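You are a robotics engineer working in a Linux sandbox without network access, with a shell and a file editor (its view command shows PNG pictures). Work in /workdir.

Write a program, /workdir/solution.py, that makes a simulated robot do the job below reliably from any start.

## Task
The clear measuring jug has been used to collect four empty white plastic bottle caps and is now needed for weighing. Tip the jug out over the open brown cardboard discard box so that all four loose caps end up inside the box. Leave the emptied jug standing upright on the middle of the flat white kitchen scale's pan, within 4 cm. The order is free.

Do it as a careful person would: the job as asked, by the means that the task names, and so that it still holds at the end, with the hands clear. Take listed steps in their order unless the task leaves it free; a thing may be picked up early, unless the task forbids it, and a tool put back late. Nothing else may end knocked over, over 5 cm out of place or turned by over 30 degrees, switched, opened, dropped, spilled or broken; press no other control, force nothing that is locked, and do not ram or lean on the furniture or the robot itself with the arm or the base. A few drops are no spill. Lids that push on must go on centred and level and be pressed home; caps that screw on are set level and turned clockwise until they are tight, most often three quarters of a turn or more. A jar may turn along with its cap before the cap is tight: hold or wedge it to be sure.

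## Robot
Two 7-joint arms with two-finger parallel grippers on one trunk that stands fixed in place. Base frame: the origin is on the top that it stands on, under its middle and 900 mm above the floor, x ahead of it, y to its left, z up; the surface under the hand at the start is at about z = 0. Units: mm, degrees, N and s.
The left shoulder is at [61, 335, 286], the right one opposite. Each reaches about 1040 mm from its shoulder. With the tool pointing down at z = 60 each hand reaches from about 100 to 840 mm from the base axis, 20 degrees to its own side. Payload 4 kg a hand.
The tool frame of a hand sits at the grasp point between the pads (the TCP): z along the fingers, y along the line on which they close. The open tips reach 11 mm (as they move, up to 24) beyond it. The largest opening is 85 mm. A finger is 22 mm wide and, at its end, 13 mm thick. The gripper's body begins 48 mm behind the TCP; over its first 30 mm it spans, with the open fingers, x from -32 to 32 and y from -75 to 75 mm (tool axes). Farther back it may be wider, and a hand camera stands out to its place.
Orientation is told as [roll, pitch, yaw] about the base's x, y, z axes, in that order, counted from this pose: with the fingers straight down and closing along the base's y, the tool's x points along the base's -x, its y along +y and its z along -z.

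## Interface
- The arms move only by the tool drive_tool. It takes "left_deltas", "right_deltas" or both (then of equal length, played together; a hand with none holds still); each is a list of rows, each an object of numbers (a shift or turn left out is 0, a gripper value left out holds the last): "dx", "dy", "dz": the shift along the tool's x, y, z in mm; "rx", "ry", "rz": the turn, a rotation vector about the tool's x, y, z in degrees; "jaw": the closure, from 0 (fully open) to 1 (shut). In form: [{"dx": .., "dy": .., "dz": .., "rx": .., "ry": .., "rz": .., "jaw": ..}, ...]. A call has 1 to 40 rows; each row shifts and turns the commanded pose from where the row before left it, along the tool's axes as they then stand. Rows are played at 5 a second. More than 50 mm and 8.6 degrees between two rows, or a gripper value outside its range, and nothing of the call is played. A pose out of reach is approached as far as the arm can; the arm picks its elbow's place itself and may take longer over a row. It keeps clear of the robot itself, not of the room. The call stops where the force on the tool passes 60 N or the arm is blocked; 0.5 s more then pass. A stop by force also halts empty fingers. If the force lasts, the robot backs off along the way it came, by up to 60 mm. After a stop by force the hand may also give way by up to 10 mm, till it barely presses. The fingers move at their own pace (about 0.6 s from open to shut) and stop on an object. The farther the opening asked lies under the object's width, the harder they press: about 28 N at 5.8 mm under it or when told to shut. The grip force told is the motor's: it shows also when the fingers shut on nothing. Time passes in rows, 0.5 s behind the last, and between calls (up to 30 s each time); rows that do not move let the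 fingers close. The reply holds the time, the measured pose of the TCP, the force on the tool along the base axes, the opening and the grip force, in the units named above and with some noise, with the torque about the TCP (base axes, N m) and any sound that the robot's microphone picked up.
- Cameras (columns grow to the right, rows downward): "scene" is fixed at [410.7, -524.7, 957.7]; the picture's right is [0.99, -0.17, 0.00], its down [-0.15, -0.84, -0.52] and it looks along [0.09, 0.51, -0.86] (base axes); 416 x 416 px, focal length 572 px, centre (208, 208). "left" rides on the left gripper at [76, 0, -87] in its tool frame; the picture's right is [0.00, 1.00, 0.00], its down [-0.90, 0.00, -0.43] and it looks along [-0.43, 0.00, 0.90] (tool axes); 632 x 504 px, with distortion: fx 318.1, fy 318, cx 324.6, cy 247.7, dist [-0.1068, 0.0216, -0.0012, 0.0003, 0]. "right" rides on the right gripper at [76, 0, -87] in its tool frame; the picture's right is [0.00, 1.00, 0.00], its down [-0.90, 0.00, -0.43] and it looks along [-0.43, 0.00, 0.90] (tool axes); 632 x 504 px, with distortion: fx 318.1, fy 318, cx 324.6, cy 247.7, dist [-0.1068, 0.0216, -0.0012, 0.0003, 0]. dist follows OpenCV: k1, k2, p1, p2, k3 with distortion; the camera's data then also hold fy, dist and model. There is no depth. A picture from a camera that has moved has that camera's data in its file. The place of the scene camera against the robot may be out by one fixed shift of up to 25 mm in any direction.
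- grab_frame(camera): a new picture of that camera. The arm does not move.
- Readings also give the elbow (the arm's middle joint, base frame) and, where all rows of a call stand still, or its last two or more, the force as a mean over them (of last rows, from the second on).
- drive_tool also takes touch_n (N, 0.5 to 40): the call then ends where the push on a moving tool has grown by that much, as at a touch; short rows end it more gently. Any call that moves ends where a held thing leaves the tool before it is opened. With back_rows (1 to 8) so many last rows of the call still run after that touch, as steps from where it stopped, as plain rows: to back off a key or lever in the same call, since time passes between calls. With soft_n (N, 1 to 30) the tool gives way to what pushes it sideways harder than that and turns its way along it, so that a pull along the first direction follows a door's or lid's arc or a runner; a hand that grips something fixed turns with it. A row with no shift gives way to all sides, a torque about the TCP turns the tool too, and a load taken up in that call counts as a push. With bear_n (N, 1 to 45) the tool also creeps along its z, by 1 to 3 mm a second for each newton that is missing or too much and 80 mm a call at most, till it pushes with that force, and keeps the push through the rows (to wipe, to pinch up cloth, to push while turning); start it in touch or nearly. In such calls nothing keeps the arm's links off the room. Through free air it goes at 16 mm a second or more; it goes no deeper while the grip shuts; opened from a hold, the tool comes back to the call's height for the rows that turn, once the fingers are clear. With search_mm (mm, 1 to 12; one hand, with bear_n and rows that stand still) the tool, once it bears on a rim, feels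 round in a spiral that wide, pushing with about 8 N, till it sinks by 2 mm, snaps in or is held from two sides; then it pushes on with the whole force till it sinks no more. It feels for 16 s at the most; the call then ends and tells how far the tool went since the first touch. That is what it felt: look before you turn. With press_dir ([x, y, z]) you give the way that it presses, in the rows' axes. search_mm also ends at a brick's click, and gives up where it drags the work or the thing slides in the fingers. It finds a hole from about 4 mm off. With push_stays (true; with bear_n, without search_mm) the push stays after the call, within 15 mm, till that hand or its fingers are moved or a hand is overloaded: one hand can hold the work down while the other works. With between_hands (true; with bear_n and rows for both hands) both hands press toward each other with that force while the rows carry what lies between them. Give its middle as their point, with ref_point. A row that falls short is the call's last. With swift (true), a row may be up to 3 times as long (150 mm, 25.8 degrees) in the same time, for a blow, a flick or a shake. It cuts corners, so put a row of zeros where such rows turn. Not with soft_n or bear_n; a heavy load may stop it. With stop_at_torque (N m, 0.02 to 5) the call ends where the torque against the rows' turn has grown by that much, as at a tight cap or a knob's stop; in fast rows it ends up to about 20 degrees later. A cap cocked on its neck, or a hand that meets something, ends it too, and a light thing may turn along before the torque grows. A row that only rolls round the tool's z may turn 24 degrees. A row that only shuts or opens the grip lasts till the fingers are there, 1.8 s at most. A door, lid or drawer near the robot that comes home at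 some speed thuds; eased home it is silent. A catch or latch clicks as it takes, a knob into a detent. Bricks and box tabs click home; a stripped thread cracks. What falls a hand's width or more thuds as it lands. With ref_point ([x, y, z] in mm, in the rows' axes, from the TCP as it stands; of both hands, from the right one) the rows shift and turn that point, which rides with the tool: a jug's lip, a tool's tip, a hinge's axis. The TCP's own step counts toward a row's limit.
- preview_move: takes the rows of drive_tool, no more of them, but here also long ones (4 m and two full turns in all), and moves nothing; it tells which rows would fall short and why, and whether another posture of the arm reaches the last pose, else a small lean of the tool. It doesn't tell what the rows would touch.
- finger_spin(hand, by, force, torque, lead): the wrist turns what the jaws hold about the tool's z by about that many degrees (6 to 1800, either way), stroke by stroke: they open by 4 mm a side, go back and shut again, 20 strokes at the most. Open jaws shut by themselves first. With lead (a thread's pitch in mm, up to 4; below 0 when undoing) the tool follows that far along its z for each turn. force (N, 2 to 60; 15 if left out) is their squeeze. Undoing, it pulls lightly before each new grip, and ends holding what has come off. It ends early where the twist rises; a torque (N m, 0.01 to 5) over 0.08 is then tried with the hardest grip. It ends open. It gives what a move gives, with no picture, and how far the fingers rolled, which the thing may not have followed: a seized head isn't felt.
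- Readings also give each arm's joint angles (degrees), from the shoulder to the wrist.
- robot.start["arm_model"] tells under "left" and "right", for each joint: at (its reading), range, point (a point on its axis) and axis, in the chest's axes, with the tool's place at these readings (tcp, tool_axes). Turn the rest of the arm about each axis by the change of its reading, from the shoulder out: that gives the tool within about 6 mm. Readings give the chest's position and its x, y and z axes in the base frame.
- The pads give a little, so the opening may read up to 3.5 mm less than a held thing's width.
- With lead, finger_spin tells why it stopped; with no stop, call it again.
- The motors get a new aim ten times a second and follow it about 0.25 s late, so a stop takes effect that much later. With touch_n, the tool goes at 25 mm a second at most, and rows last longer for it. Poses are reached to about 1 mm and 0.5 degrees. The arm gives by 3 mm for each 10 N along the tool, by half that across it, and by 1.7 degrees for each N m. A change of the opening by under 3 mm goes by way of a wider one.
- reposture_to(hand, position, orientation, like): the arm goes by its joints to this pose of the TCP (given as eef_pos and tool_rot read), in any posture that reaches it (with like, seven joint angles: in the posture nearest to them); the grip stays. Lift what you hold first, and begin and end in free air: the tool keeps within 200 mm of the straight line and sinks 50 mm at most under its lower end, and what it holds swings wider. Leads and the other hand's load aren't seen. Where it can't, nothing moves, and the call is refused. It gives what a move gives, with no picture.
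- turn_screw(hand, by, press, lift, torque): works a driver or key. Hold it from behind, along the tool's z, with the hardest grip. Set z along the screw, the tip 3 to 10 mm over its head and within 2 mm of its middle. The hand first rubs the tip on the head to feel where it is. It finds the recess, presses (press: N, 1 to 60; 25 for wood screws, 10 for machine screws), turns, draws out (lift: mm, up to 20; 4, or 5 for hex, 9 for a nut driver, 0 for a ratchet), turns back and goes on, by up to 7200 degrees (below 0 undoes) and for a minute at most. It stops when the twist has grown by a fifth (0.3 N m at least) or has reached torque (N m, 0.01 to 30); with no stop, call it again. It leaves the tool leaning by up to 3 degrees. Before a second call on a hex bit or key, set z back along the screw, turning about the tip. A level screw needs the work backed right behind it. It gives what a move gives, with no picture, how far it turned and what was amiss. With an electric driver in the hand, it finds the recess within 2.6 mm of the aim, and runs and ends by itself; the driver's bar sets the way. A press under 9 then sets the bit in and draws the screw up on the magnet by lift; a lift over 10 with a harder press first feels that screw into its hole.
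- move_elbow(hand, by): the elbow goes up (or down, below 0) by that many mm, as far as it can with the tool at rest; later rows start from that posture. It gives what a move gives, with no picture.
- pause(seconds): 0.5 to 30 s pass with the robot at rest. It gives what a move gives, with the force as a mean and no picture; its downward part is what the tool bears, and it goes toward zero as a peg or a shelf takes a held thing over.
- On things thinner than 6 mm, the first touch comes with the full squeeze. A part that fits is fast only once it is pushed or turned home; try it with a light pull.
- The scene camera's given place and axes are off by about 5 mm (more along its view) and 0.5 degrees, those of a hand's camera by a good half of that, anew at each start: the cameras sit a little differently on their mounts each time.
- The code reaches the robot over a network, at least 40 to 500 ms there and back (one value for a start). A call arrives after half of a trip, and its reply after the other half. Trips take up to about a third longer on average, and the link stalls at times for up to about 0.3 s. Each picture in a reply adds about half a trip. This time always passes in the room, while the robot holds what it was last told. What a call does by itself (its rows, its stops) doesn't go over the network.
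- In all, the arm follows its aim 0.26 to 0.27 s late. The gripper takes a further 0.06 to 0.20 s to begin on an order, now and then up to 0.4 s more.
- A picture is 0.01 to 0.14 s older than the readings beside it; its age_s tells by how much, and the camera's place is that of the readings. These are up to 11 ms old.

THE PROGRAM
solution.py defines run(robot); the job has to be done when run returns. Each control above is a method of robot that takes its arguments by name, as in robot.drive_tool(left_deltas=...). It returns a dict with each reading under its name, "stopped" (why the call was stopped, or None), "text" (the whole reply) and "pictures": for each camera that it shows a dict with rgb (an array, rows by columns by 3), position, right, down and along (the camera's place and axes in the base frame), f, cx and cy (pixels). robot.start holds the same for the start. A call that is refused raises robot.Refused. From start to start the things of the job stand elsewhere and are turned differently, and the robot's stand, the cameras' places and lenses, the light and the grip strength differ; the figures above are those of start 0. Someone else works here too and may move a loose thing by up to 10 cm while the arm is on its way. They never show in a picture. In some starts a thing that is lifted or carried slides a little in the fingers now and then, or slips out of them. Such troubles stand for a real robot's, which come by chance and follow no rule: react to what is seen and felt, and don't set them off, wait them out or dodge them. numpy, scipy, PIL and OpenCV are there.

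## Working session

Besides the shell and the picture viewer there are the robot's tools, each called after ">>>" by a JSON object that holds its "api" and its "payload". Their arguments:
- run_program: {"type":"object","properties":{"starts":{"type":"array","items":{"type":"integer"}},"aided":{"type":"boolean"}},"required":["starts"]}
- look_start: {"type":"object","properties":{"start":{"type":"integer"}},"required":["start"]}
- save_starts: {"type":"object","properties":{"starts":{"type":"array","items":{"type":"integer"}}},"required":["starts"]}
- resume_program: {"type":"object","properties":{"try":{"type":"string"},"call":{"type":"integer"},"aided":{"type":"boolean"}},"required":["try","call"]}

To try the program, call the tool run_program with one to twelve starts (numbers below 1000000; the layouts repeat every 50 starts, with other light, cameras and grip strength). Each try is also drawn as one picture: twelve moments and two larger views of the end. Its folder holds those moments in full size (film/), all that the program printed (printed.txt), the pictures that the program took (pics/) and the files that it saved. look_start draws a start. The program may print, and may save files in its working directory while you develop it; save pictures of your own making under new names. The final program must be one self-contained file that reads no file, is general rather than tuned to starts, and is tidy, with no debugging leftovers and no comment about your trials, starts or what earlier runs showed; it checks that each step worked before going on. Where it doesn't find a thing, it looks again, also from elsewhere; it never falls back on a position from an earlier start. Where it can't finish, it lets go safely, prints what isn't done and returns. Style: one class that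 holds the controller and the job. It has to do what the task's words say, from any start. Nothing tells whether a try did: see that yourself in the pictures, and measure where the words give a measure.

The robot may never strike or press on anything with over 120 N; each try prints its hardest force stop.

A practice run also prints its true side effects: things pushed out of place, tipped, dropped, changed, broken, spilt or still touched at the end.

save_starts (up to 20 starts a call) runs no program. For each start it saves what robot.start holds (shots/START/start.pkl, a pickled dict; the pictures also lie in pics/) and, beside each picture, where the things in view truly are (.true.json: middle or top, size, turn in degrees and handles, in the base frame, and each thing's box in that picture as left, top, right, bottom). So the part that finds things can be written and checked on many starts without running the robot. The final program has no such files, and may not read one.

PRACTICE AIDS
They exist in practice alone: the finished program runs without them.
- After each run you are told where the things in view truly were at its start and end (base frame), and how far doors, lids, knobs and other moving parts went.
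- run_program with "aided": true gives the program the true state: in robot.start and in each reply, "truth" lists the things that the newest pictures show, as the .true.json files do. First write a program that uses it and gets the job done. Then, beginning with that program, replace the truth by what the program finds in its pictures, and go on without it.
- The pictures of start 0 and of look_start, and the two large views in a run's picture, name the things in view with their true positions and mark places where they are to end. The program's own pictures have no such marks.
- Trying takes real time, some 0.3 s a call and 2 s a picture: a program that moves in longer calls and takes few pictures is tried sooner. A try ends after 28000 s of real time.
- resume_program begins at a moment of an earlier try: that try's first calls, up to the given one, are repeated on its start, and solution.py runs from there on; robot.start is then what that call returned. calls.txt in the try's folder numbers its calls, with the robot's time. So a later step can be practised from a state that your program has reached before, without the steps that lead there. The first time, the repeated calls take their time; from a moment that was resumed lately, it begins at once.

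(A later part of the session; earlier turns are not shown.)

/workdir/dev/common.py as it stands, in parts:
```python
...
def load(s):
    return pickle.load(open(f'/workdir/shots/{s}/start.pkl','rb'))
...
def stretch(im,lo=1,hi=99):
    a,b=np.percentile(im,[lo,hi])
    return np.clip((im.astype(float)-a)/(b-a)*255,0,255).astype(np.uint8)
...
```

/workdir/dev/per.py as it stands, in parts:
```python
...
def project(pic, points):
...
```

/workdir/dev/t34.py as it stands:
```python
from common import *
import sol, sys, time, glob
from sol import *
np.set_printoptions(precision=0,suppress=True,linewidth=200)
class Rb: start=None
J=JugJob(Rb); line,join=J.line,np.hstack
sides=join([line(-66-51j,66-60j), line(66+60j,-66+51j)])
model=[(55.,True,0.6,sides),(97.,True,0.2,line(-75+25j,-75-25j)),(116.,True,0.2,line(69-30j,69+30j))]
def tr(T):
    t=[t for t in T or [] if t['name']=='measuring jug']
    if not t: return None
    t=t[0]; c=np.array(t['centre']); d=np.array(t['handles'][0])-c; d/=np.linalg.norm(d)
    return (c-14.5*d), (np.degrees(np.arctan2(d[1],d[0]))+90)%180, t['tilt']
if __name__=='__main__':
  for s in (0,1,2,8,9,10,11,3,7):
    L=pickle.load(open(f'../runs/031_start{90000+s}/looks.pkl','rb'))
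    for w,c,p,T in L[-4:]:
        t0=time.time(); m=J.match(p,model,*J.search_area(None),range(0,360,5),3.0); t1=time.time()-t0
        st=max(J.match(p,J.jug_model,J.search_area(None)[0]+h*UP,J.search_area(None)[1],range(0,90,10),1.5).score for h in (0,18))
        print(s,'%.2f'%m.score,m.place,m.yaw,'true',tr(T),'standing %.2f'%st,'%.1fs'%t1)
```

>>> {"api": "run_program", "payload": {"starts": [91012,91013,91014,91015,91016,91017,91018,91019], "aided": true}}

```text
start 91012: the program ran to its end; ended at 402 s after 181 calls; force stops 0; side effects: jug tipped; jug was dropped, not set down; picture: runs/036_start91012/film.png
truly, at the start (base frame, mm): measuring jug middle [531.0, -11.0, 73.0], turned 23.0 degrees; delivery carton middle [430.0, 242.0, 75.0], turned 87.0 degrees; kitchen scale pan top [448.0, -205.0, 18.0], turned -90.0 degrees; bottle cap middle [507.0, -43.0, 12.0], turned 114.0 degrees; bottle cap middle [492.0, -6.0, 12.0], turned 111.0 degrees; bottle cap middle [543.0, -28.0, 12.0], turned 111.0 degrees; bottle cap middle [528.0, 8.0, 12.0], turned 114.0 degrees; bottle cap middle [444.0, -353.0, 190.0], turned -93.0 degrees; bottle cap middle [515.0, -347.0, 190.0], turned -90.0 degrees; bottle cap middle [445.0, 475.0, 196.0], turned -80.0 degrees; clear ticket flap middle [233.0, 95.0, -3.0], turned to -0.0 degrees (shut 0.0, open 105.0); bottle cap middle [524.0, 478.0, 196.0], turned -110.0 degrees; bottle cap middle [588.0, -356.0, 190.0], turned -88.0 degrees; price ticket middle [270.0, 77.0, -25.0], turned -90.0 degrees; bottle cap middle [442.0, -452.0, 190.0], turned -92.0 degrees
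truly, at the end (base frame, mm): measuring jug middle [485.0, -34.0, 48.0], turned -91.0 degrees; delivery carton middle [431.0, 262.0, 75.0], turned 88.0 degrees; kitchen scale pan top [448.0, -205.0, 18.0], turned -90.0 degrees; bottle cap middle [495.0, 200.0, 25.0], turned 82.0 degrees; bottle cap middle [368.0, 202.0, 14.0], turned -114.0 degrees; bottle cap middle [418.0, 192.0, 14.0], turned -138.0 degrees; bottle cap middle [389.0, 231.0, 25.0], turned -178.0 degrees; bottle cap middle [515.0, -347.0, 190.0], turned -90.0 degrees; kitchen scale middle [430.0, -205.0, 9.0], turned -90.0 degrees; bottle cap middle [444.0, -353.0, 190.0], turned -93.0 degrees; green power key middle [345.0, 646.0, 320.0], slid to -0.0 (shut 0.0, open 4.0); bottle cap middle [445.0, 475.0, 196.0], turned -80.0 degrees; green tea bottle middle [515.0, -347.0, 97.0], turned -90.0 degrees; green tea bottle middle [588.0, -356.0, 97.0], turned -88.0 degrees; green tea bottle middle [444.0, -353.0, 97.0], turned -93.0 degrees; bottle cap middle [524.0, 478.0, 196.0], turned -110.0 degrees
truly, parts that move: clear ticket flap turns from 0 (shut) to 105 (open) degrees: -0 at the start, -0 to -0 on the way, -0 at the end; green power key slides from 0 (shut) to 4 (open) mm: -0 at the start, -0 to -0 on the way, -0 at the end; kitchen scale tare button slides from 0 (shut) to 2 (open) mm: -0 at the start, -0 to -0 on the way, -0 at the end
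layout 12 drop ('check_pour', 1, 0.1)
Setback: the jug's wall is not between the fingers
Setback: the right arm was stopped: stopped in row 3 (right hand): the held thing left the tool; the commanded pose is now the measured one
Setback: the right arm was stopped: stopped in row 3 (right hand): the held thing left the tool; the commanded pose is now the measured one
Setback: the right arm was stopped: stopped in row 3 (right hand): the held thing left the tool; the commanded pose is now the measured one
Setback: the right arm was stopped: stopped in row 4 (right hand): the held thing left the tool; the commanded pose is now the measured one
Setback: the right arm was stopped: stopped in row 3 (right hand): the held thing left the tool; the commanded pose is now the measured one
Setback: the right arm was stopped: stopped in row 3 (right hand): the held thing left the tool; the commanded pose is now the measured one
Setback: the right arm was stopped: stopped in row 3 (right hand): the held thing left the tool; the commanded pose is now the measured one
Not done: the caps are not all tipped into the box.
Not done: the emptied jug does not stand on the middle of the scale.

start 91013: the program ran to its end; ended at 394 s after 181 calls; force stops 0; side effects: jug tipped; picture: runs/036_start91013/film.png
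truly, at the start (base frame, mm): measuring jug middle [472.0, -51.0, 73.0], turned 23.0 degrees; delivery carton middle [362.0, 214.0, 75.0], turned 12.0 degrees; kitchen scale pan top [398.0, -255.0, 18.0], turned -90.0 degrees; bottle cap middle [449.0, -83.0, 12.0], turned 114.0 degrees; bottle cap middle [433.0, -47.0, 12.0], turned 111.0 degrees; bottle cap middle [485.0, -67.0, 12.0], turned 111.0 degrees; bottle cap middle [469.0, -31.0, 12.0], turned 114.0 degrees; bottle cap middle [394.0, -403.0, 190.0], turned -93.0 degrees; bottle cap middle [465.0, -397.0, 190.0], turned -90.0 degrees; bottle cap middle [538.0, -406.0, 190.0], turned -88.0 degrees; bottle cap middle [395.0, 425.0, 196.0], turned -80.0 degrees; bottle cap middle [392.0, -502.0, 190.0], turned -92.0 degrees; green tea bottle middle [394.0, -403.0, 97.0], turned -93.0 degrees; kitchen scale middle [380.0, -255.0, 9.0], turned -90.0 degrees; bottle cap middle [474.0, 428.0, 196.0], turned -110.0 degrees; kitchen scale tare button middle [294.0, -310.0, 19.0], slid to -0.0 (shut 0.0, open 2.0)
truly, at the end (base frame, mm): measuring jug middle [439.0, -82.0, 48.0], turned -91.0 degrees; delivery carton middle [362.0, 214.0, 75.0], turned 12.0 degrees; kitchen scale pan top [398.0, -255.0, 18.0], turned -90.0 degrees; bottle cap middle [409.0, 162.0, 25.0], turned -12.0 degrees; bottle cap middle [316.0, 149.0, 25.0], turned 115.0 degrees; bottle cap middle [345.0, 172.0, 25.0], turned -71.0 degrees; bottle cap middle [395.0, 193.0, 14.0], turned 30.0 degrees; kitchen scale middle [380.0, -255.0, 9.0], turned -90.0 degrees; price ticket middle [220.0, 27.0, -25.0], turned -90.0 degrees; bottle cap middle [465.0, -397.0, 190.0], turned -90.0 degrees; green tea bottle middle [465.0, -397.0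, 97.0], turned -90.0 degrees; kitchen scale tare button middle [294.0, -310.0, 19.0], slid to -0.0 (shut 0.0, open 2.0); green power key middle [295.0, 596.0, 320.0], slid to -0.0 (shut 0.0, open 4.0); green tea bottle middle [538.0, -406.0, 97.0], turned -88.0 degrees; bottle cap middle [394.0, -403.0, 190.0], turned -93.0 degrees; clear ticket flap middle [183.0, 45.0, -3.0], turned to -0.0 degrees (shut 0.0, open 105.0)
truly, parts that move: kitchen scale tare button slides from 0 (shut) to 2 (open) mm: -0 at the start, -0 to -0 on the way, -0 at the end; green power key slides from 0 (shut) to 4 (open) mm: -0 at the start, -0 to -0 on the way, -0 at the end; clear ticket flap turns from 0 (shut) to 105 (open) degrees: -0 at the start, -0 to -0 on the way, -0 at the end
layout 13 drop ('check_pour', 1, 0.5)
Setback: the jug's wall is not between the fingers
Setback: the right arm was stopped: stopped in row 3 (right hand): the held thing left the tool; the commanded pose is now the measured one
Setback: the right arm was stopped: stopped in row 4 (right hand): the held thing left the tool; the commanded pose is now the measured one
Setback: the right arm was stopped: stopped in row 4 (right hand): the held thing left the tool; the commanded pose is now the measured one
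Setback: the right arm was stopped: stopped in row 3 (right hand): the held thing left the tool; the commanded pose is now the measured one
Setback: the right arm was stopped: stopped in row 3 (right hand): the held thing left the tool; the commanded pose is now the measured one
Setback: the right arm was stopped: stopped in row 3 (right hand): the held thing left the tool; the commanded pose is now the measured one
Setback: the right arm was stopped: stopped in row 3 (right hand): the held thing left the tool; the commanded pose is now the measured one
Setback: the right arm was stopped: stopped in row 3 (right hand): the held thing left the tool; the commanded pose is now the measured one
Not done: the caps are not all tipped into the box.
Not done: the emptied jug does not stand on the middle of the scale.

start 91014: the program ran to its end; ended at 397 s after 181 calls; force stops 0; side effects: jug tipped; picture: runs/036_start91014/film.png
truly, at the start (base frame, mm): measuring jug middle [388.0, 20.0, 73.0], turned -178.0 degrees; delivery carton middle [448.0, 270.0, 75.0], turned 70.0 degrees; kitchen scale pan top [448.0, -155.0, 18.0], turned -90.0 degrees; bottle cap middle [422.0, 41.0, 12.0], turned -86.0 degrees; bottle cap middle [423.0, 2.0, 12.0], turned -90.0 degrees; bottle cap middle [383.0, 40.0, 12.0], turned -90.0 degrees; bottle cap middle [384.0, 1.0, 12.0], turned -87.0 degrees; bottle cap middle [444.0, -303.0, 190.0], turned -93.0 degrees; bottle cap middle [515.0, -297.0, 190.0], turned -90.0 degrees; bottle cap middle [588.0, -306.0, 190.0], turned -88.0 degrees; bottle cap middle [442.0, -402.0, 190.0], turned -92.0 degrees; green tea bottle middle [444.0, -303.0, 97.0], turned -93.0 degrees; bottle cap middle [515.0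, -404.0, 190.0], turned -89.0 degrees; kitchen scale middle [430.0, -155.0, 9.0], turned -90.0 degrees; kitchen scale tare button middle [344.0, -210.0, 19.0], slid to -0.0 (shut 0.0, open 2.0); green tea bottle middle [515.0, -297.0, 97.0], turned -90.0 degrees
truly, at the end (base frame, mm): measuring jug middle [478.0, 59.0, 48.0], turned 91.0 degrees; delivery carton middle [451.0, 289.0, 75.0], turned 74.0 degrees; kitchen scale pan top [448.0, -155.0, 18.0], turned -90.0 degrees; bottle cap middle [459.0, 246.0, 14.0], turned -34.0 degrees; bottle cap middle [491.0, 311.0, 14.0], turned 153.0 degrees; bottle cap middle [379.0, 261.0, 14.0], turned -25.0 degrees; bottle cap middle [498.0, 239.0, 14.0], turned -18.0 degrees; bottle cap middle [515.0, -297.0, 190.0], turned -90.0 degrees; kitchen scale middle [430.0, -155.0, 9.0], turned -90.0 degrees; bottle cap middle [444.0, -303.0, 190.0], turned -93.0 degrees; green tea bottle middle [515.0, -297.0, 97.0], turned -90.0 degrees; green tea bottle middle [588.0, -306.0, 97.0], turned -88.0 degrees; bottle cap middle [445.0, 525.0, 196.0], turned -80.0 degrees; green tea bottle middle [444.0, -303.0, 97.0], turned -93.0 degrees; kitchen scale tare button middle [344.0, -210.0, 19.0], slid to -0.0 (shut 0.0, open 2.0); price ticket middle [270.0, 127.0, -25.0], turned -90.0 degrees
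truly, parts that move: kitchen scale tare button slides from 0 (shut) to 2 (open) mm: -0 at the start, -0 to -0 on the way, -0 at the end; clear ticket flap turns from 0 (shut) to 105 (open) degrees: -0 at the start, -0 to -0 on the way, -0 at the end
layout 14 drop ('check_pour', 1, 0.9)
Setback: the jug's wall is not between the fingers
Setback: the right arm was stopped: stopped in row 3 (right hand): the held thing left the tool; the commanded pose is now the measured one
Setback: the right arm was stopped: stopped in row 3 (right hand): the held thing left the tool; the commanded pose is now the measured one
Setback: the right arm was stopped: stopped in row 3 (right hand): the held thing left the tool; the commanded pose is now the measured one
Setback: the right arm was stopped: stopped in row 3 (right hand): the held thing left the tool; the commanded pose is now the measured one
Setback: the right arm was stopped: stopped in row 3 (right hand): the held thing left the tool; the commanded pose is now the measured one
Setback: the right arm was stopped: stopped in row 3 (right hand): the held thing left the tool; the commanded pose is now the measured one
Setback: the right arm was stopped: stopped in row 4 (right hand): the held thing left the tool; the commanded pose is now the measured one
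Not done: the caps are not all tipped into the box.
Not done: the emptied jug does not stand on the middle of the scale.

start 91015: the program ran to its end; ended at 409 s after 186 calls; force stops 0; side effects: jug tipped; jug was dropped, not set down; picture: runs/036_start91015/film.png
truly, at the start (base frame, mm): measuring jug middle [517.0, -19.0, 73.0], turned -6.0 degrees; delivery carton middle [474.0, 222.0, 75.0], turned 14.0 degrees; kitchen scale pan top [448.0, -205.0, 18.0], turned -90.0 degrees; bottle cap middle [481.0, -35.0, 12.0], turned 86.0 degrees; bottle cap middle [485.0, 4.0, 12.0], turned 83.0 degrees; bottle cap middle [520.0, -38.0, 12.0], turned 83.0 degrees; bottle cap middle [523.0, 1.0, 12.0], turned 85.0 degrees; bottle cap middle [444.0, -353.0, 190.0], turned -93.0 degrees; bottle cap middle [515.0, -347.0, 190.0], turned -90.0 degrees; bottle cap middle [445.0, 475.0, 196.0], turned -80.0 degrees; bottle cap middle [442.0, -452.0, 190.0], turned -92.0 degrees; bottle cap middle [524.0, 478.0, 196.0], turned -110.0 degrees; green tea bottle middle [444.0, -353.0, 97.0], turned -93.0 degrees; bottle cap middle [515.0, -454.0, 190.0], turned -89.0 degrees; kitchen scale tare button middle [344.0, -260.0, 19.0], slid to -0.0 (shut 0.0, open 2.0); kitchen scale middle [430.0, -205.0, 9.0], turned -90.0 degrees
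truly, at the end (base frame, mm): measuring jug middle [473.0, -38.0, 50.0], turned -86.0 degrees; delivery carton middle [474.0, 222.0, 75.0], turned 14.0 degrees; kitchen scale pan top [448.0, -205.0, 18.0], turned -90.0 degrees; bottle cap middle [495.0, 163.0, 25.0], turned 40.0 degrees; bottle cap middle [468.0, 204.0, 25.0], turned 0.0 degrees; bottle cap middle [499.0, 241.0, 14.0], turned 54.0 degrees; bottle cap middle [475.0, 178.0, 25.0], turned -17.0 degrees; bottle cap middle [515.0, -347.0, 190.0], turned -90.0 degrees; kitchen scale middle [430.0, -205.0, 9.0], turned -90.0 degrees; bottle cap middle [444.0, -353.0, 190.0], turned -93.0 degrees; green power key middle [345.0, 646.0, 320.0], slid to -0.0 (shut 0.0, open 4.0); bottle cap middle [445.0, 475.0, 196.0], turned -80.0 degrees; green tea bottle middle [515.0, -347.0, 97.0], turned -90.0 degrees; green tea bottle middle [588.0, -356.0, 97.0], turned -88.0 degrees; green tea bottle middle [444.0, -353.0, 97.0], turned -93.0 degrees; bottle cap middle [524.0, 478.0, 196.0], turned -110.0 degrees
truly, parts that move: kitchen scale tare button slides from 0 (shut) to 2 (open) mm: -0 at the start, -0 to -0 on the way, -0 at the end; green power key slides from 0 (shut) to 4 (open) mm: -0 at the start, -0 to -0 on the way, -0 at the end; clear ticket flap turns from 0 (shut) to 105 (open) degrees: -0 at the start, -0 to -0 on the way, -0 at the end
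layout 15 drop ('put_on_scale', 1, 1)
Setback: only 3 caps show in the box
Setback: the jug's wall is not between the fingers
Setback: the right arm was stopped: stopped in row 3 (right hand): the held thing left the tool; the commanded pose is now the measured one
Setback: the right arm was stopped: stopped in row 3 (right hand): the held thing left the tool; the commanded pose is now the measured one
Setback: the right arm was stopped: stopped in row 3 (right hand): the held thing left the tool; the commanded pose is now the measured one
Setback: the right arm was stopped: stopped in row 3 (right hand): the held thing left the tool; the commanded pose is now the measured one
Setback: the right arm was stopped: stopped in row 3 (right hand): the held thing left the tool; the commanded pose is now the measured one
Setback: the right arm was stopped: stopped in row 3 (right hand): the held thing left the tool; the commanded pose is now the measured one
Not done: the emptied jug does not stand on the middle of the scale.

start 91016: the program ran to its end; ended at 427 s after 189 calls; force stops 0; side effects: jug tipped; jug was dropped, not set down; picture: runs/036_start91016/film.png
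truly, at the start (base frame, mm): measuring jug middle [590.0, 5.0, 73.0], turned -6.0 degrees; delivery carton middle [481.0, 241.0, 75.0], turned 23.0 degrees; kitchen scale pan top [498.0, -205.0, 18.0], turned -90.0 degrees; bottle cap middle [554.0, -10.0, 12.0], turned 85.0 degrees; bottle cap middle [558.0, 29.0, 12.0], turned 82.0 degrees; bottle cap middle [592.0, -15.0, 12.0], turned 82.0 degrees; bottle cap middle [597.0, 24.0, 12.0], turned 85.0 degrees; bottle cap middle [494.0, -353.0, 190.0], turned -93.0 degrees; bottle cap middle [565.0, -347.0, 190.0], turned -90.0 degrees; bottle cap middle [495.0, 475.0, 196.0], turned -80.0 degrees; kitchen scale tare button middle [394.0, -260.0, 19.0], slid to -0.0 (shut 0.0, open 2.0); bottle cap middle [492.0, -452.0, 190.0], turned -92.0 degrees; green tea bottle middle [494.0, -353.0, 97.0], turned -93.0 degrees; kitchen scale middle [480.0, -205.0, 9.0], turned -90.0 degrees; clear ticket flap middle [283.0, 95.0, -3.0], turned to -0.0 degrees (shut 0.0, open 105.0); bottle cap middle [638.0, -356.0, 190.0], turned -88.0 degrees
truly, at the end (base frame, mm): measuring jug middle [537.0, -32.0, 51.0], turned -87.0 degrees; delivery carton middle [481.0, 241.0, 75.0], turned 23.0 degrees; kitchen scale pan top [498.0, -205.0, 18.0], turned -90.0 degrees; bottle cap middle [475.0, 205.0, 14.0], turned -82.0 degrees; bottle cap middle [416.0, 250.0, 14.0], turned -45.0 degrees; bottle cap middle [405.0, 184.0, 14.0], turned -107.0 degrees; bottle cap middle [390.0, 220.0, 14.0], turned 150.0 degrees; bottle cap middle [565.0, -347.0, 190.0], turned -90.0 degrees; bottle cap middle [638.0, -356.0, 190.0], turned -88.0 degrees; kitchen scale middle [480.0, -205.0, 9.0], turned -90.0 degrees; bottle cap middle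 [494.0, -353.0, 190.0], turned -93.0 degrees; green power key middle [395.0, 646.0, 320.0], slid to -0.0 (shut 0.0, open 4.0); green tea bottle middle [565.0, -347.0, 97.0], turned -90.0 degrees; green tea bottle middle [638.0, -356.0, 97.0], turned -88.0 degrees; bottle cap middle [495.0, 475.0, 196.0], turned -80.0 degrees; green tea bottle middle [494.0, -353.0, 97.0], turned -93.0 degrees
truly, parts that move: kitchen scale tare button slides from 0 (shut) to 2 (open) mm: -0 at the start, -0 to -0 on the way, -0 at the end; clear ticket flap turns from 0 (shut) to 105 (open) degrees: -0 at the start, -0 to -0 on the way, -0 at the end; green power key slides from 0 (shut) to 4 (open) mm: -0 at the start, -0 to -0 on the way, -0 at the end
layout 16 drop ('put_on_scale', 2, 1)
Setback: the jug's wall is not between the fingers
Setback: the right arm was stopped: stopped in row 4 (right hand): the held thing left the tool; the commanded pose is now the measured one
Setback: the right arm was stopped: stopped in row 3 (right hand): the held thing left the tool; the commanded pose is now the measured one
Setback: the right arm was stopped: stopped in row 3 (right hand): the held thing left the tool; the commanded pose is now the measured one
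Setback: the right arm was stopped: stopped in row 3 (right hand): the held thing left the tool; the commanded pose is now the measured one
Setback: the right arm was stopped: stopped in row 3 (right hand): the held thing left the tool; the commanded pose is now the measured one
Setback: the right arm was stopped: stopped in row 3 (right hand): the held thing left the tool; the commanded pose is now the measured one
Setback: the right arm was stopped: stopped in row 3 (right hand): the held thing left the tool; the commanded pose is now the measured one
Setback: the right arm was stopped: stopped in row 3 (right hand): the held thing left the tool; the commanded pose is now the measured one
Not done: the emptied jug does not stand on the middle of the scale.

start 91017: the program ran to its end; ended at 404 s after 190 calls; force stops 0; side effects: jug tipped; jug was dropped, not set down; picture: runs/036_start91017/film.png
truly, at the start (base frame, mm): measuring jug middle [360.0, -81.0, 73.0], turned 6.0 degrees; delivery carton middle [451.0, 203.0, 75.0], turned 0.0 degrees; kitchen scale pan top [448.0, -255.0, 18.0], turned -90.0 degrees; bottle cap middle [328.0, -104.0, 12.0], turned 97.0 degrees; bottle cap middle [324.0, -65.0, 12.0], turned 94.0 degrees; bottle cap middle [367.0, -100.0, 12.0], turned 94.0 degrees; bottle cap middle [362.0, -61.0, 12.0], turned 97.0 degrees; bottle cap middle [444.0, -403.0, 190.0], turned -93.0 degrees; bottle cap middle [445.0, 425.0, 196.0], turned -80.0 degrees; bottle cap middle [442.0, -502.0, 190.0], turned -92.0 degrees; bottle cap middle [588.0, -406.0, 190.0], turned -88.0 degrees; bottle cap middle [524.0, 428.0, 196.0], turned -110.0 degrees; green tea bottle middle [444.0, -403.0, 97.0], turned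 -93.0 degrees; kitchen scale tare button middle [344.0, -310.0, 19.0], slid to -0.0 (shut 0.0, open 2.0); bottle cap middle [515.0, -504.0, 190.0], turned -89.0 degrees; kitchen scale middle [430.0, -255.0, 9.0], turned -90.0 degrees
truly, at the end (base frame, mm): measuring jug middle [486.0, -82.0, 48.0], turned -91.0 degrees; delivery carton middle [451.0, 203.0, 75.0], turned 0.0 degrees; kitchen scale pan top [448.0, -255.0, 18.0], turned -90.0 degrees; bottle cap middle [432.0, 176.0, 25.0], turned 174.0 degrees; bottle cap middle [530.0, 149.0, 14.0], turned 86.0 degrees; bottle cap middle [367.0, 155.0, 14.0], turned -112.0 degrees; bottle cap middle [517.0, 221.0, 14.0], turned -175.0 degrees; green power key middle [345.0, 596.0, 320.0], slid to -0.0 (shut 0.0, open 4.0); bottle cap middle [515.0, -397.0, 190.0], turned -90.0 degrees; kitchen scale middle [430.0, -255.0, 9.0], turned -90.0 degrees; bottle cap middle [444.0, -403.0, 190.0], turned -93.0 degrees; bottle cap middle [445.0, 425.0, 196.0], turned -80.0 degrees; green tea bottle middle [515.0, -397.0, 97.0], turned -90.0 degrees; bottle cap middle [440.0, 512.0, 196.0], turned -95.0 degrees; bottle cap middle [524.0, 428.0, 196.0], turned -110.0 degrees; green tea bottle middle [588.0, -406.0, 97.0], turned -88.0 degrees
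truly, parts that move: kitchen scale tare button slides from 0 (shut) to 2 (open) mm: -0 at the start, -0 to -0 on the way, -0 at the end; green power key slides from 0 (shut) to 4 (open) mm: -0 at the start, -0 to -0 on the way, -0 at the end; clear ticket flap turns from 0 (shut) to 105 (open) degrees: -0 at the start, -0 to -0 on the way, -0 at the end
layout 17 drop ('put_on_scale', 3, 0.2)
Setback: the jug's wall is not between the fingers
Setback: the right arm was stopped: stopped in row 3 (right hand): the held thing left the tool; the commanded pose is now the measured one
Setback: the right arm was stopped: stopped in row 3 (right hand): the held thing left the tool; the commanded pose is now the measured one
Setback: the right arm was stopped: stopped in row 3 (right hand): the held thing left the tool; the commanded pose is now the measured one
Setback: the right arm was stopped: stopped in row 3 (right hand): the held thing left the tool; the commanded pose is now the measured one
Setback: the right arm was stopped: stopped in row 3 (right hand): the held thing left the tool; the commanded pose is now the measured one
Setback: the right arm was stopped: stopped in row 3 (right hand): the held thing left the tool; the commanded pose is now the measured one
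Setback: the right arm was stopped: stopped in row 3 (right hand): the held thing left the tool; the commanded pose is now the measured one
Not done: the emptied jug does not stand on the middle of the scale.

start 91018: the program ran to its end; ended at 147 s after 75 calls; force stops 0; side effects: none; picture: runs/036_start91018/film.png
truly, at the start (base frame, mm): measuring jug middle [485.0, -15.0, 73.0], turned 180.0 degrees; delivery carton middle [493.0, 235.0, 75.0], turned -152.0 degrees; kitchen scale pan top [498.0, -205.0, 18.0], turned -90.0 degrees; bottle cap middle [519.0, 5.0, 12.0], turned -89.0 degrees; bottle cap middle [519.0, -35.0, 12.0], turned -92.0 degrees; bottle cap middle [480.0, 4.0, 12.0], turned -92.0 degrees; bottle cap middle [480.0, -35.0, 12.0], turned -89.0 degrees; bottle cap middle [494.0, -353.0, 190.0], turned -93.0 degrees; bottle cap middle [565.0, -347.0, 190.0], turned -90.0 degrees; bottle cap middle [492.0, -452.0, 190.0], turned -92.0 degrees; kitchen scale tare button middle [394.0, -260.0, 19.0], slid to -0.0 (shut 0.0, open 2.0); green tea bottle middle [494.0, -353.0, 97.0], turned -93.0 degrees; bottle cap middle [638.0, -356.0, 190.0], turned -88.0 degrees; bottle cap middle [495.0, 475.0, 196.0], turned -80.0 degrees; bottle cap middle [565.0, -454.0, 190.0], turned -89.0 degrees; kitchen scale middle [480.0, -205.0, 9.0], turned -90.0 degrees
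truly, at the end (base frame, mm): measuring jug middle [484.0, -205.0, 91.0], turned 179.0 degrees; delivery carton middle [495.0, 261.0, 75.0], turned -157.0 degrees; kitchen scale pan top [498.0, -205.0, 18.0], turned -90.0 degrees; bottle cap middle [474.0, 170.0, 25.0], turned -157.0 degrees; bottle cap middle [470.0, 254.0, 14.0], turned -70.0 degrees; bottle cap middle [450.0, 220.0, 25.0], turned 73.0 degrees; bottle cap middle [525.0, 223.0, 14.0], turned -79.0 degrees; bottle cap middle [494.0, -353.0, 190.0], turned -93.0 degrees; bottle cap middle [565.0, -347.0, 190.0], turned -90.0 degrees; bottle cap middle [638.0, -356.0, 190.0], turned -88.0 degrees; kitchen scale middle [480.0, -205.0, 9.0], turned -90.0 degrees; green tea bottle middle [494.0, -353.0, 97.0], turned -93.0 degrees; green tea bottle middle [565.0, -347.0, 97.0], turned -90.0 degrees; kitchen scale tare button middle [394.0, -260.0, 19.0], slid to -0.0 (shut 0.0, open 2.0); green tea bottle middle [638.0, -356.0, 97.0], turned -88.0 degrees; green power key middle [395.0, 646.0, 320.0], slid to -0.0 (shut 0.0, open 4.0)
truly, parts that move: kitchen scale tare button slides from 0 (shut) to 2 (open) mm: -0 at the start, -0 to -0 on the way, -0 at the end; green power key slides from 0 (shut) to 4 (open) mm: -0 at the start, -0 to -0 on the way, -0 at the end; clear ticket flap turns from 0 (shut) to 105 (open) degrees: -0 at the start, -0 to -0 on the way, -0 at the end
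layout 18 drop ('withdraw', 2, 0.85)
Setback: the jug's wall is not between the fingers
Done: the four caps are in the box and the empty jug stands on the scale.

start 91019: the program ran to its end; ended at 298 s after 155 calls; force stops 0; side effects: jug tipped; jug was dropped, not set down; picture: runs/036_start91019/film.png
truly, at the start (base frame, mm): measuring jug middle [503.0, -26.0, 73.0], turned -179.0 degrees; delivery carton middle [502.0, 225.0, 75.0], turned 110.0 degrees; kitchen scale pan top [498.0, -205.0, 18.0], turned -90.0 degrees; bottle cap middle [537.0, -6.0, 12.0], turned -88.0 degrees; bottle cap middle [538.0, -45.0, 12.0], turned -91.0 degrees; bottle cap middle [498.0, -7.0, 12.0], turned -91.0 degrees; bottle cap middle [499.0, -46.0, 12.0], turned -88.0 degrees; bottle cap middle [494.0, -353.0, 190.0], turned -93.0 degrees; bottle cap middle [565.0, -347.0, 190.0], turned -90.0 degrees; kitchen scale tare button middle [394.0, -260.0, 19.0], slid to -0.0 (shut 0.0, open 2.0); bottle cap middle [492.0, -452.0, 190.0], turned -92.0 degrees; green tea bottle middle [494.0, -353.0, 97.0], turned -93.0 degrees; bottle cap middle [495.0, 475.0, 196.0], turned -80.0 degrees; kitchen scale middle [480.0, -205.0, 9.0], turned -90.0 degrees; bottle cap middle [638.0, -356.0, 190.0], turned -88.0 degrees; price ticket middle [320.0, -188.0, -25.0], turned -90.0 degrees
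truly, at the end (base frame, mm): measuring jug middle [269.0, 36.0, 49.0], turned 76.0 degrees; delivery carton middle [502.0, 225.0, 75.0], turned 110.0 degrees; kitchen scale pan top [498.0, -205.0, 18.0], turned -90.0 degrees; bottle cap middle [131.0, 46.0, 8.0], turned -101.0 degrees; bottle cap middle [215.0, 39.0, 25.0], turned 143.0 degrees; bottle cap middle [175.0, 65.0, 8.0], turned -47.0 degrees; bottle cap middle [296.0, 20.0, 17.0], turned -40.0 degrees; green power key middle [395.0, 646.0, 320.0], slid to -0.0 (shut 0.0, open 4.0); bottle cap middle [495.0, 475.0, 196.0], turned -80.0 degrees; bottle cap middle [494.0, -353.0, 190.0], turned -93.0 degrees; clear ticket flap middle [283.0, 95.0, -3.0], turned to -0.0 degrees (shut 0.0, open 105.0); price ticket middle [320.0, 77.0, -25.0], turned -90.0 degrees; bottle cap middle [490.0, 562.0, 196.0], turned -95.0 degrees; bottle cap middle [565.0, -347.0, 190.0], turned -90.0 degrees; bottle cap middle [574.0, 478.0, 196.0], turned -110.0 degrees; kitchen scale tare button middle [394.0, -260.0, 19.0], slid to -0.0 (shut 0.0, open 2.0)
truly, parts that move: kitchen scale tare button slides from 0 (shut) to 2 (open) mm: -0 at the start, -0 to -0 on the way, -0 at the end; green power key slides from 0 (shut) to 4 (open) mm: -0 at the start, -0 to -0 on the way, -0 at the end; clear ticket flap turns from 0 (shut) to 105 (open) degrees: -0 at the start, -0 to -0 on the way, -0 at the end
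layout 19 drop ('pour', 1, 0.5)
Setback: the jug's wall is not between the fingers
Setback: the jug neither stands nor lies in the open
Setback: the jug neither stands nor lies in the open
Setback: the jug neither stands nor lies in the open
Setback: the jug neither stands nor lies in the open
Setback: the jug neither stands nor lies in the open
Setback: the jug neither stands nor lies in the open
Setback: the jug neither stands nor lies in the open
Not done: the caps are not all tipped into the box.
Not done: the emptied jug does not stand on the middle of the scale.
```

```bash
cd /workdir/dev; cp sol_v4.py ../solution.py
awk '/see_fallen/{f=1} f{print; n++} n>24{exit}' ../runs/036_start91012/trace.txt | cut -c1-200; for s in 12 13 14 15 16 17; do echo == $s; grep -B1 fallen_model ../runs/036_start910$s/trace.txt | head -5 | cut -c1-120; grep -A1 'stand_up<work r' ../runs/036_start910$s/trace.txt | sed -n 3,4p | cut -c1-130; done
```

```text
    see_fallen [399.6  39.5   0. ]
play<confirm_fallen r t 98.6 [423, 39, 309] Fz -0.7 w 51.5 0.1 q [43, 29, -4, 67, 2, 83, 133] el 653
 look 15 right ([384.0, 39.0, 48.0], [[315.0, 59.0, 13.0]], 86)
    fallen_model 0.58 [402.6  41.    0. ] 81.0
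play<turn_fallen r t 103.0 [395, -7, 301] Fz 0.1 w 51.5 0.1 q [54, 22, 15, 81, -6, 78, 43] el 676
play<turn_fallen r t 104.2 [395, -6, 214] Fz 0.0 w 85.4 0.0 q [54, 26, 16, 91, -8, 64, 44] el 661
play<turn_fallen r t 109.8 [395, -6, 99] Fz 1.3 w 85.4 0.2 q [53, 36, 14, 100, -11, 46, 47] el 628 stopped in row 25 (right hand): the force on the tool changed by as much as was asked; the commanded 
play<turn_fallen r t 114.9 [541, -14, 92] Fz 9.6 w 85.7 0.0 q [25, 49, -16, 74, 14, 59, 137] el 561
grip r t 115.9 [542, -14, 94] Fz 8.8 w 84.9 30.1 q [25, 49, -16, 74, 14, 59, 138] el 562
play<withdraw r t 117.0 [544, -15, 131] Fz 4.1 w 51.0 0.1 q [24, 46, -17, 73, 14, 62, 137] el 585 stopped in row 3 (right hand): the held thing left the tool; the commanded pose is now the measured on
grip r t 117.9 [542, -16, 126] Fz 0.7 w 51.0 0.1 q [24, 46, -17, 73, 14, 62, 137] el 578
play<withdraw r t 120.5 [542, -16, 307] Fz 0.3 w 51.0 0.1 q [25, 39, -20, 52, 13, 90, 140] el 612
 look 16 left ([487.0, -32.0, 48.0], [[476.0, -103.0, 13.0]], 86)
    see_box Box(place=array([426.4, 271.8,   0. ]), size=array([270.7, 178. ]), yaw=88.36341857910156)
rep:find_jug<find_jug r t 122.2 [420, -30, 430] Fz -0.6 w 51.0 0.0 q [38, 22, -3, 56, 2, 102, 139] el 675
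 look 17 right ([487.0, -32.0, 48.0], [[476.0, -103.0, 13.0]], 86)
    scale_model 0.82 [ 451. -205.   18.] 0.0
    jug_model 0.50 [ 455.5 -347.5    0. ] 20.0
    jug_model 0.46 [248.5 101.   18. ] 80.0
rep:find_jug<find_jug r t 126.7 [400, 70, 400] Fz -0.2 w 51.0 0.0 q [47, 31, -5, 47, 3, 102, 129] el 646
 look 18 right ([487.0, -32.0, 48.0], [[476.0, -103.0, 13.0]], 86)
    scale_model 0.82 [ 451. -205.   18.] 0.0
    jug_model 0.51 [445. 173.   0.] 0.0
    jug_model 0.55 [398.5 216.5  18. ] 80.0
rep:find_jug<find_jug r t 131.6 [420, -201, 430] Fz 0.9 w 51.0 0.1 q [17, 10, -3, 73, 1, 97, 160] el 703
== 12
 look 15 right ([384.0, 39.0, 48.0], [[315.0, 59.0, 13.0]], 86)
    fallen_model 0.58 [402.6  41.    0. ] 81.0
--
 look 22 right ([487.0, -32.0, 48.0], [[476.0, -103.0, 13.0]], 86)
    fallen_model 0.84 [491.4 -17.2   0. ] 180.0
== 13
 look 15 right ([357.0, -11.0, 48.0], [[285.0, 0.0, 13.0]], 86)
    fallen_model 0.66 [373.7 -13.    0. ] 87.0
--
 look 22 right ([438.0, -81.0, 48.0], [[431.0, -153.0, 13.0]], 86)
    fallen_model 0.78 [440.9 -68.4   0. ] 183.0
== 14
 look 15 right ([260.0, 59.0, 48.0], [[254.0, 131.0, 13.0]], 86)
    fallen_model 0.57 [259.4  43.8   0. ] 180.0
--
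 look 22 right ([486.0, 57.0, 48.0], [[480.0, 129.0, 13.0]], 86)
    fallen_model 0.80 [482.5  43.6   0. ] 177.0
== 15
 look 23 right ([411.0, 11.0, 48.0], [[339.0, 19.0, 13.0]], 86)
    fallen_model 0.70 [422.4 -15.5   0. ] 90.0
--
 look 30 right ([458.0, -30.0, 48.0], [[450.0, -102.0, 13.0]], 86)
    fallen_model 0.83 [457.5 -14.4   0. ] 180.0
== 16
 look 18 right ([499.0, 13.0, 48.0], [[428.0, 31.0, 13.0]], 86)
    fallen_model 0.77 [516.   16.5   0. ] 81.0
--
 look 25 right ([545.0, -38.0, 50.0], [[541.0, -115.0, 25.0]], 86)
    fallen_model 0.81 [547.1 -20.7   0. ] 183.0
== 17
 look 18 right ([434.0, -62.0, 48.0], [[367.0, -36.0, 13.0]], 86)
    fallen_model 0.69 [444.6 -79.7   0. ] 75.0
--
 look 25 right ([473.0, -80.0, 48.0], [[462.0, -152.0, 13.0]], 86)
    fallen_model 0.83 [474.8 -66.1   0. ] 177.0
```

```bash
cd /workdir/dev; cat > t37.py <<'E'
from t34 import *
def full(T,near):
    t=[t for t in T if t['name']=='measuring jug'][0]
    c=np.array(t['centre']); d=np.array(t['handles'][0])-c; d/=np.linalg.norm(d)
    hs=near+np.arange(-80,80,.25); z=np.cos(np.radians(t['tilt']))
    h=hs[np.argmin(np.abs(np.cos(np.radians(hs))*d[0]+np.sin(np.radians(hs))*d[1]+z*d[2]))]
    return (c-14.5*d)*[1,1,0],h
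def cases(runs):
    for d in sorted(sum([glob.glob(f'../runs/{r}_*') for r in runs.split(',')],[])):
        L=pickle.load(open(d+'/looks.pkl','rb')); k=0
        for w,c,p,T in L:
            if w.startswith('confirm_fallen') and k<2 and any(t['name']=='measuring jug' for t in T):
                t=[t for t in T if t['name']=='measuring jug'][0]; dd=np.array(t['handles'][0])-t['centre']
                yield d[-5:],p,*full(T,90 if abs(dd[0])>abs(dd[1]) else 180); k+=1
if __name__=='__main__':
    ims=[]
    for n,p,mid,h in cases('036'):
        im=stretch(p['rgb'],20,99.5).copy(); im=cv2.resize(im,None,fx=2,fy=2,interpolation=cv2.INTER_CUBIC)
        for z,_,_,o in J.fallen_model:
            q=o[0][::5]*np.exp(1j*np.radians(h))
            for u,v in project(p,np.c_[q.real+mid[0],q.imag+mid[1],0*q.real+z])*2+.5: cv2.circle(im,(int(u),int(v)),1,(255,0,0),-1)
        u,v=project(p,mid+[0,0,55])*2; im=np.pad(im,((200,200),(200,200),(0,0)))
        ims.append(im[int(v)+20:int(v)+380,int(u):int(u)+400])
    cv2.imwrite('z.png',np.vstack([np.hstack(ims[i:i+4]) for i in (0,4,8)])[:,:,::-1])
E
python t37.py
```

```text
(no output)
```

View /workdir/dev/z.png

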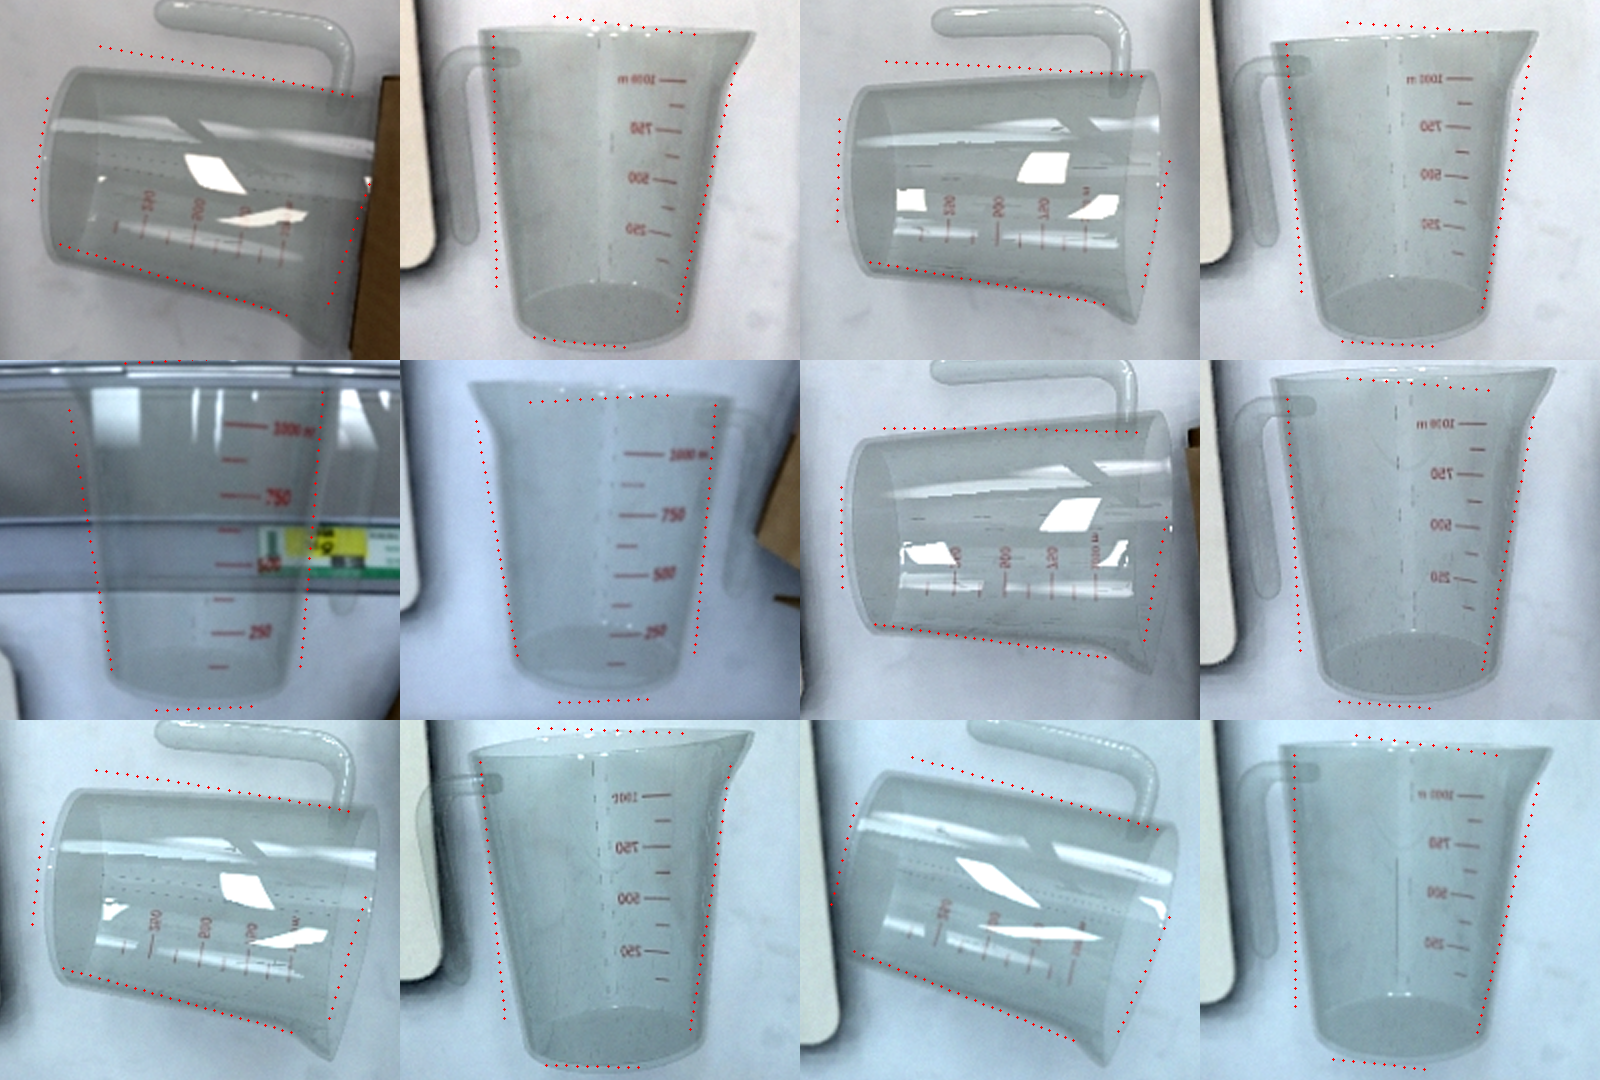

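```bash
cd /workdir; md5sum solution.py dev/sol_v4.py dev/sol.py; wc -l solution.py dev/sol.py; ls
```

```text
50cb405e0935e1b0e43a8325113b2292  solution.py
50cb405e0935e1b0e43a8325113b2292  dev/sol_v4.py
2e659da9fbc069032b1515b64b9556af  dev/sol.py
  627 solution.py
  708 dev/sol.py
 1335 total
dev
pics
runs
shots
solution.py
start0
```

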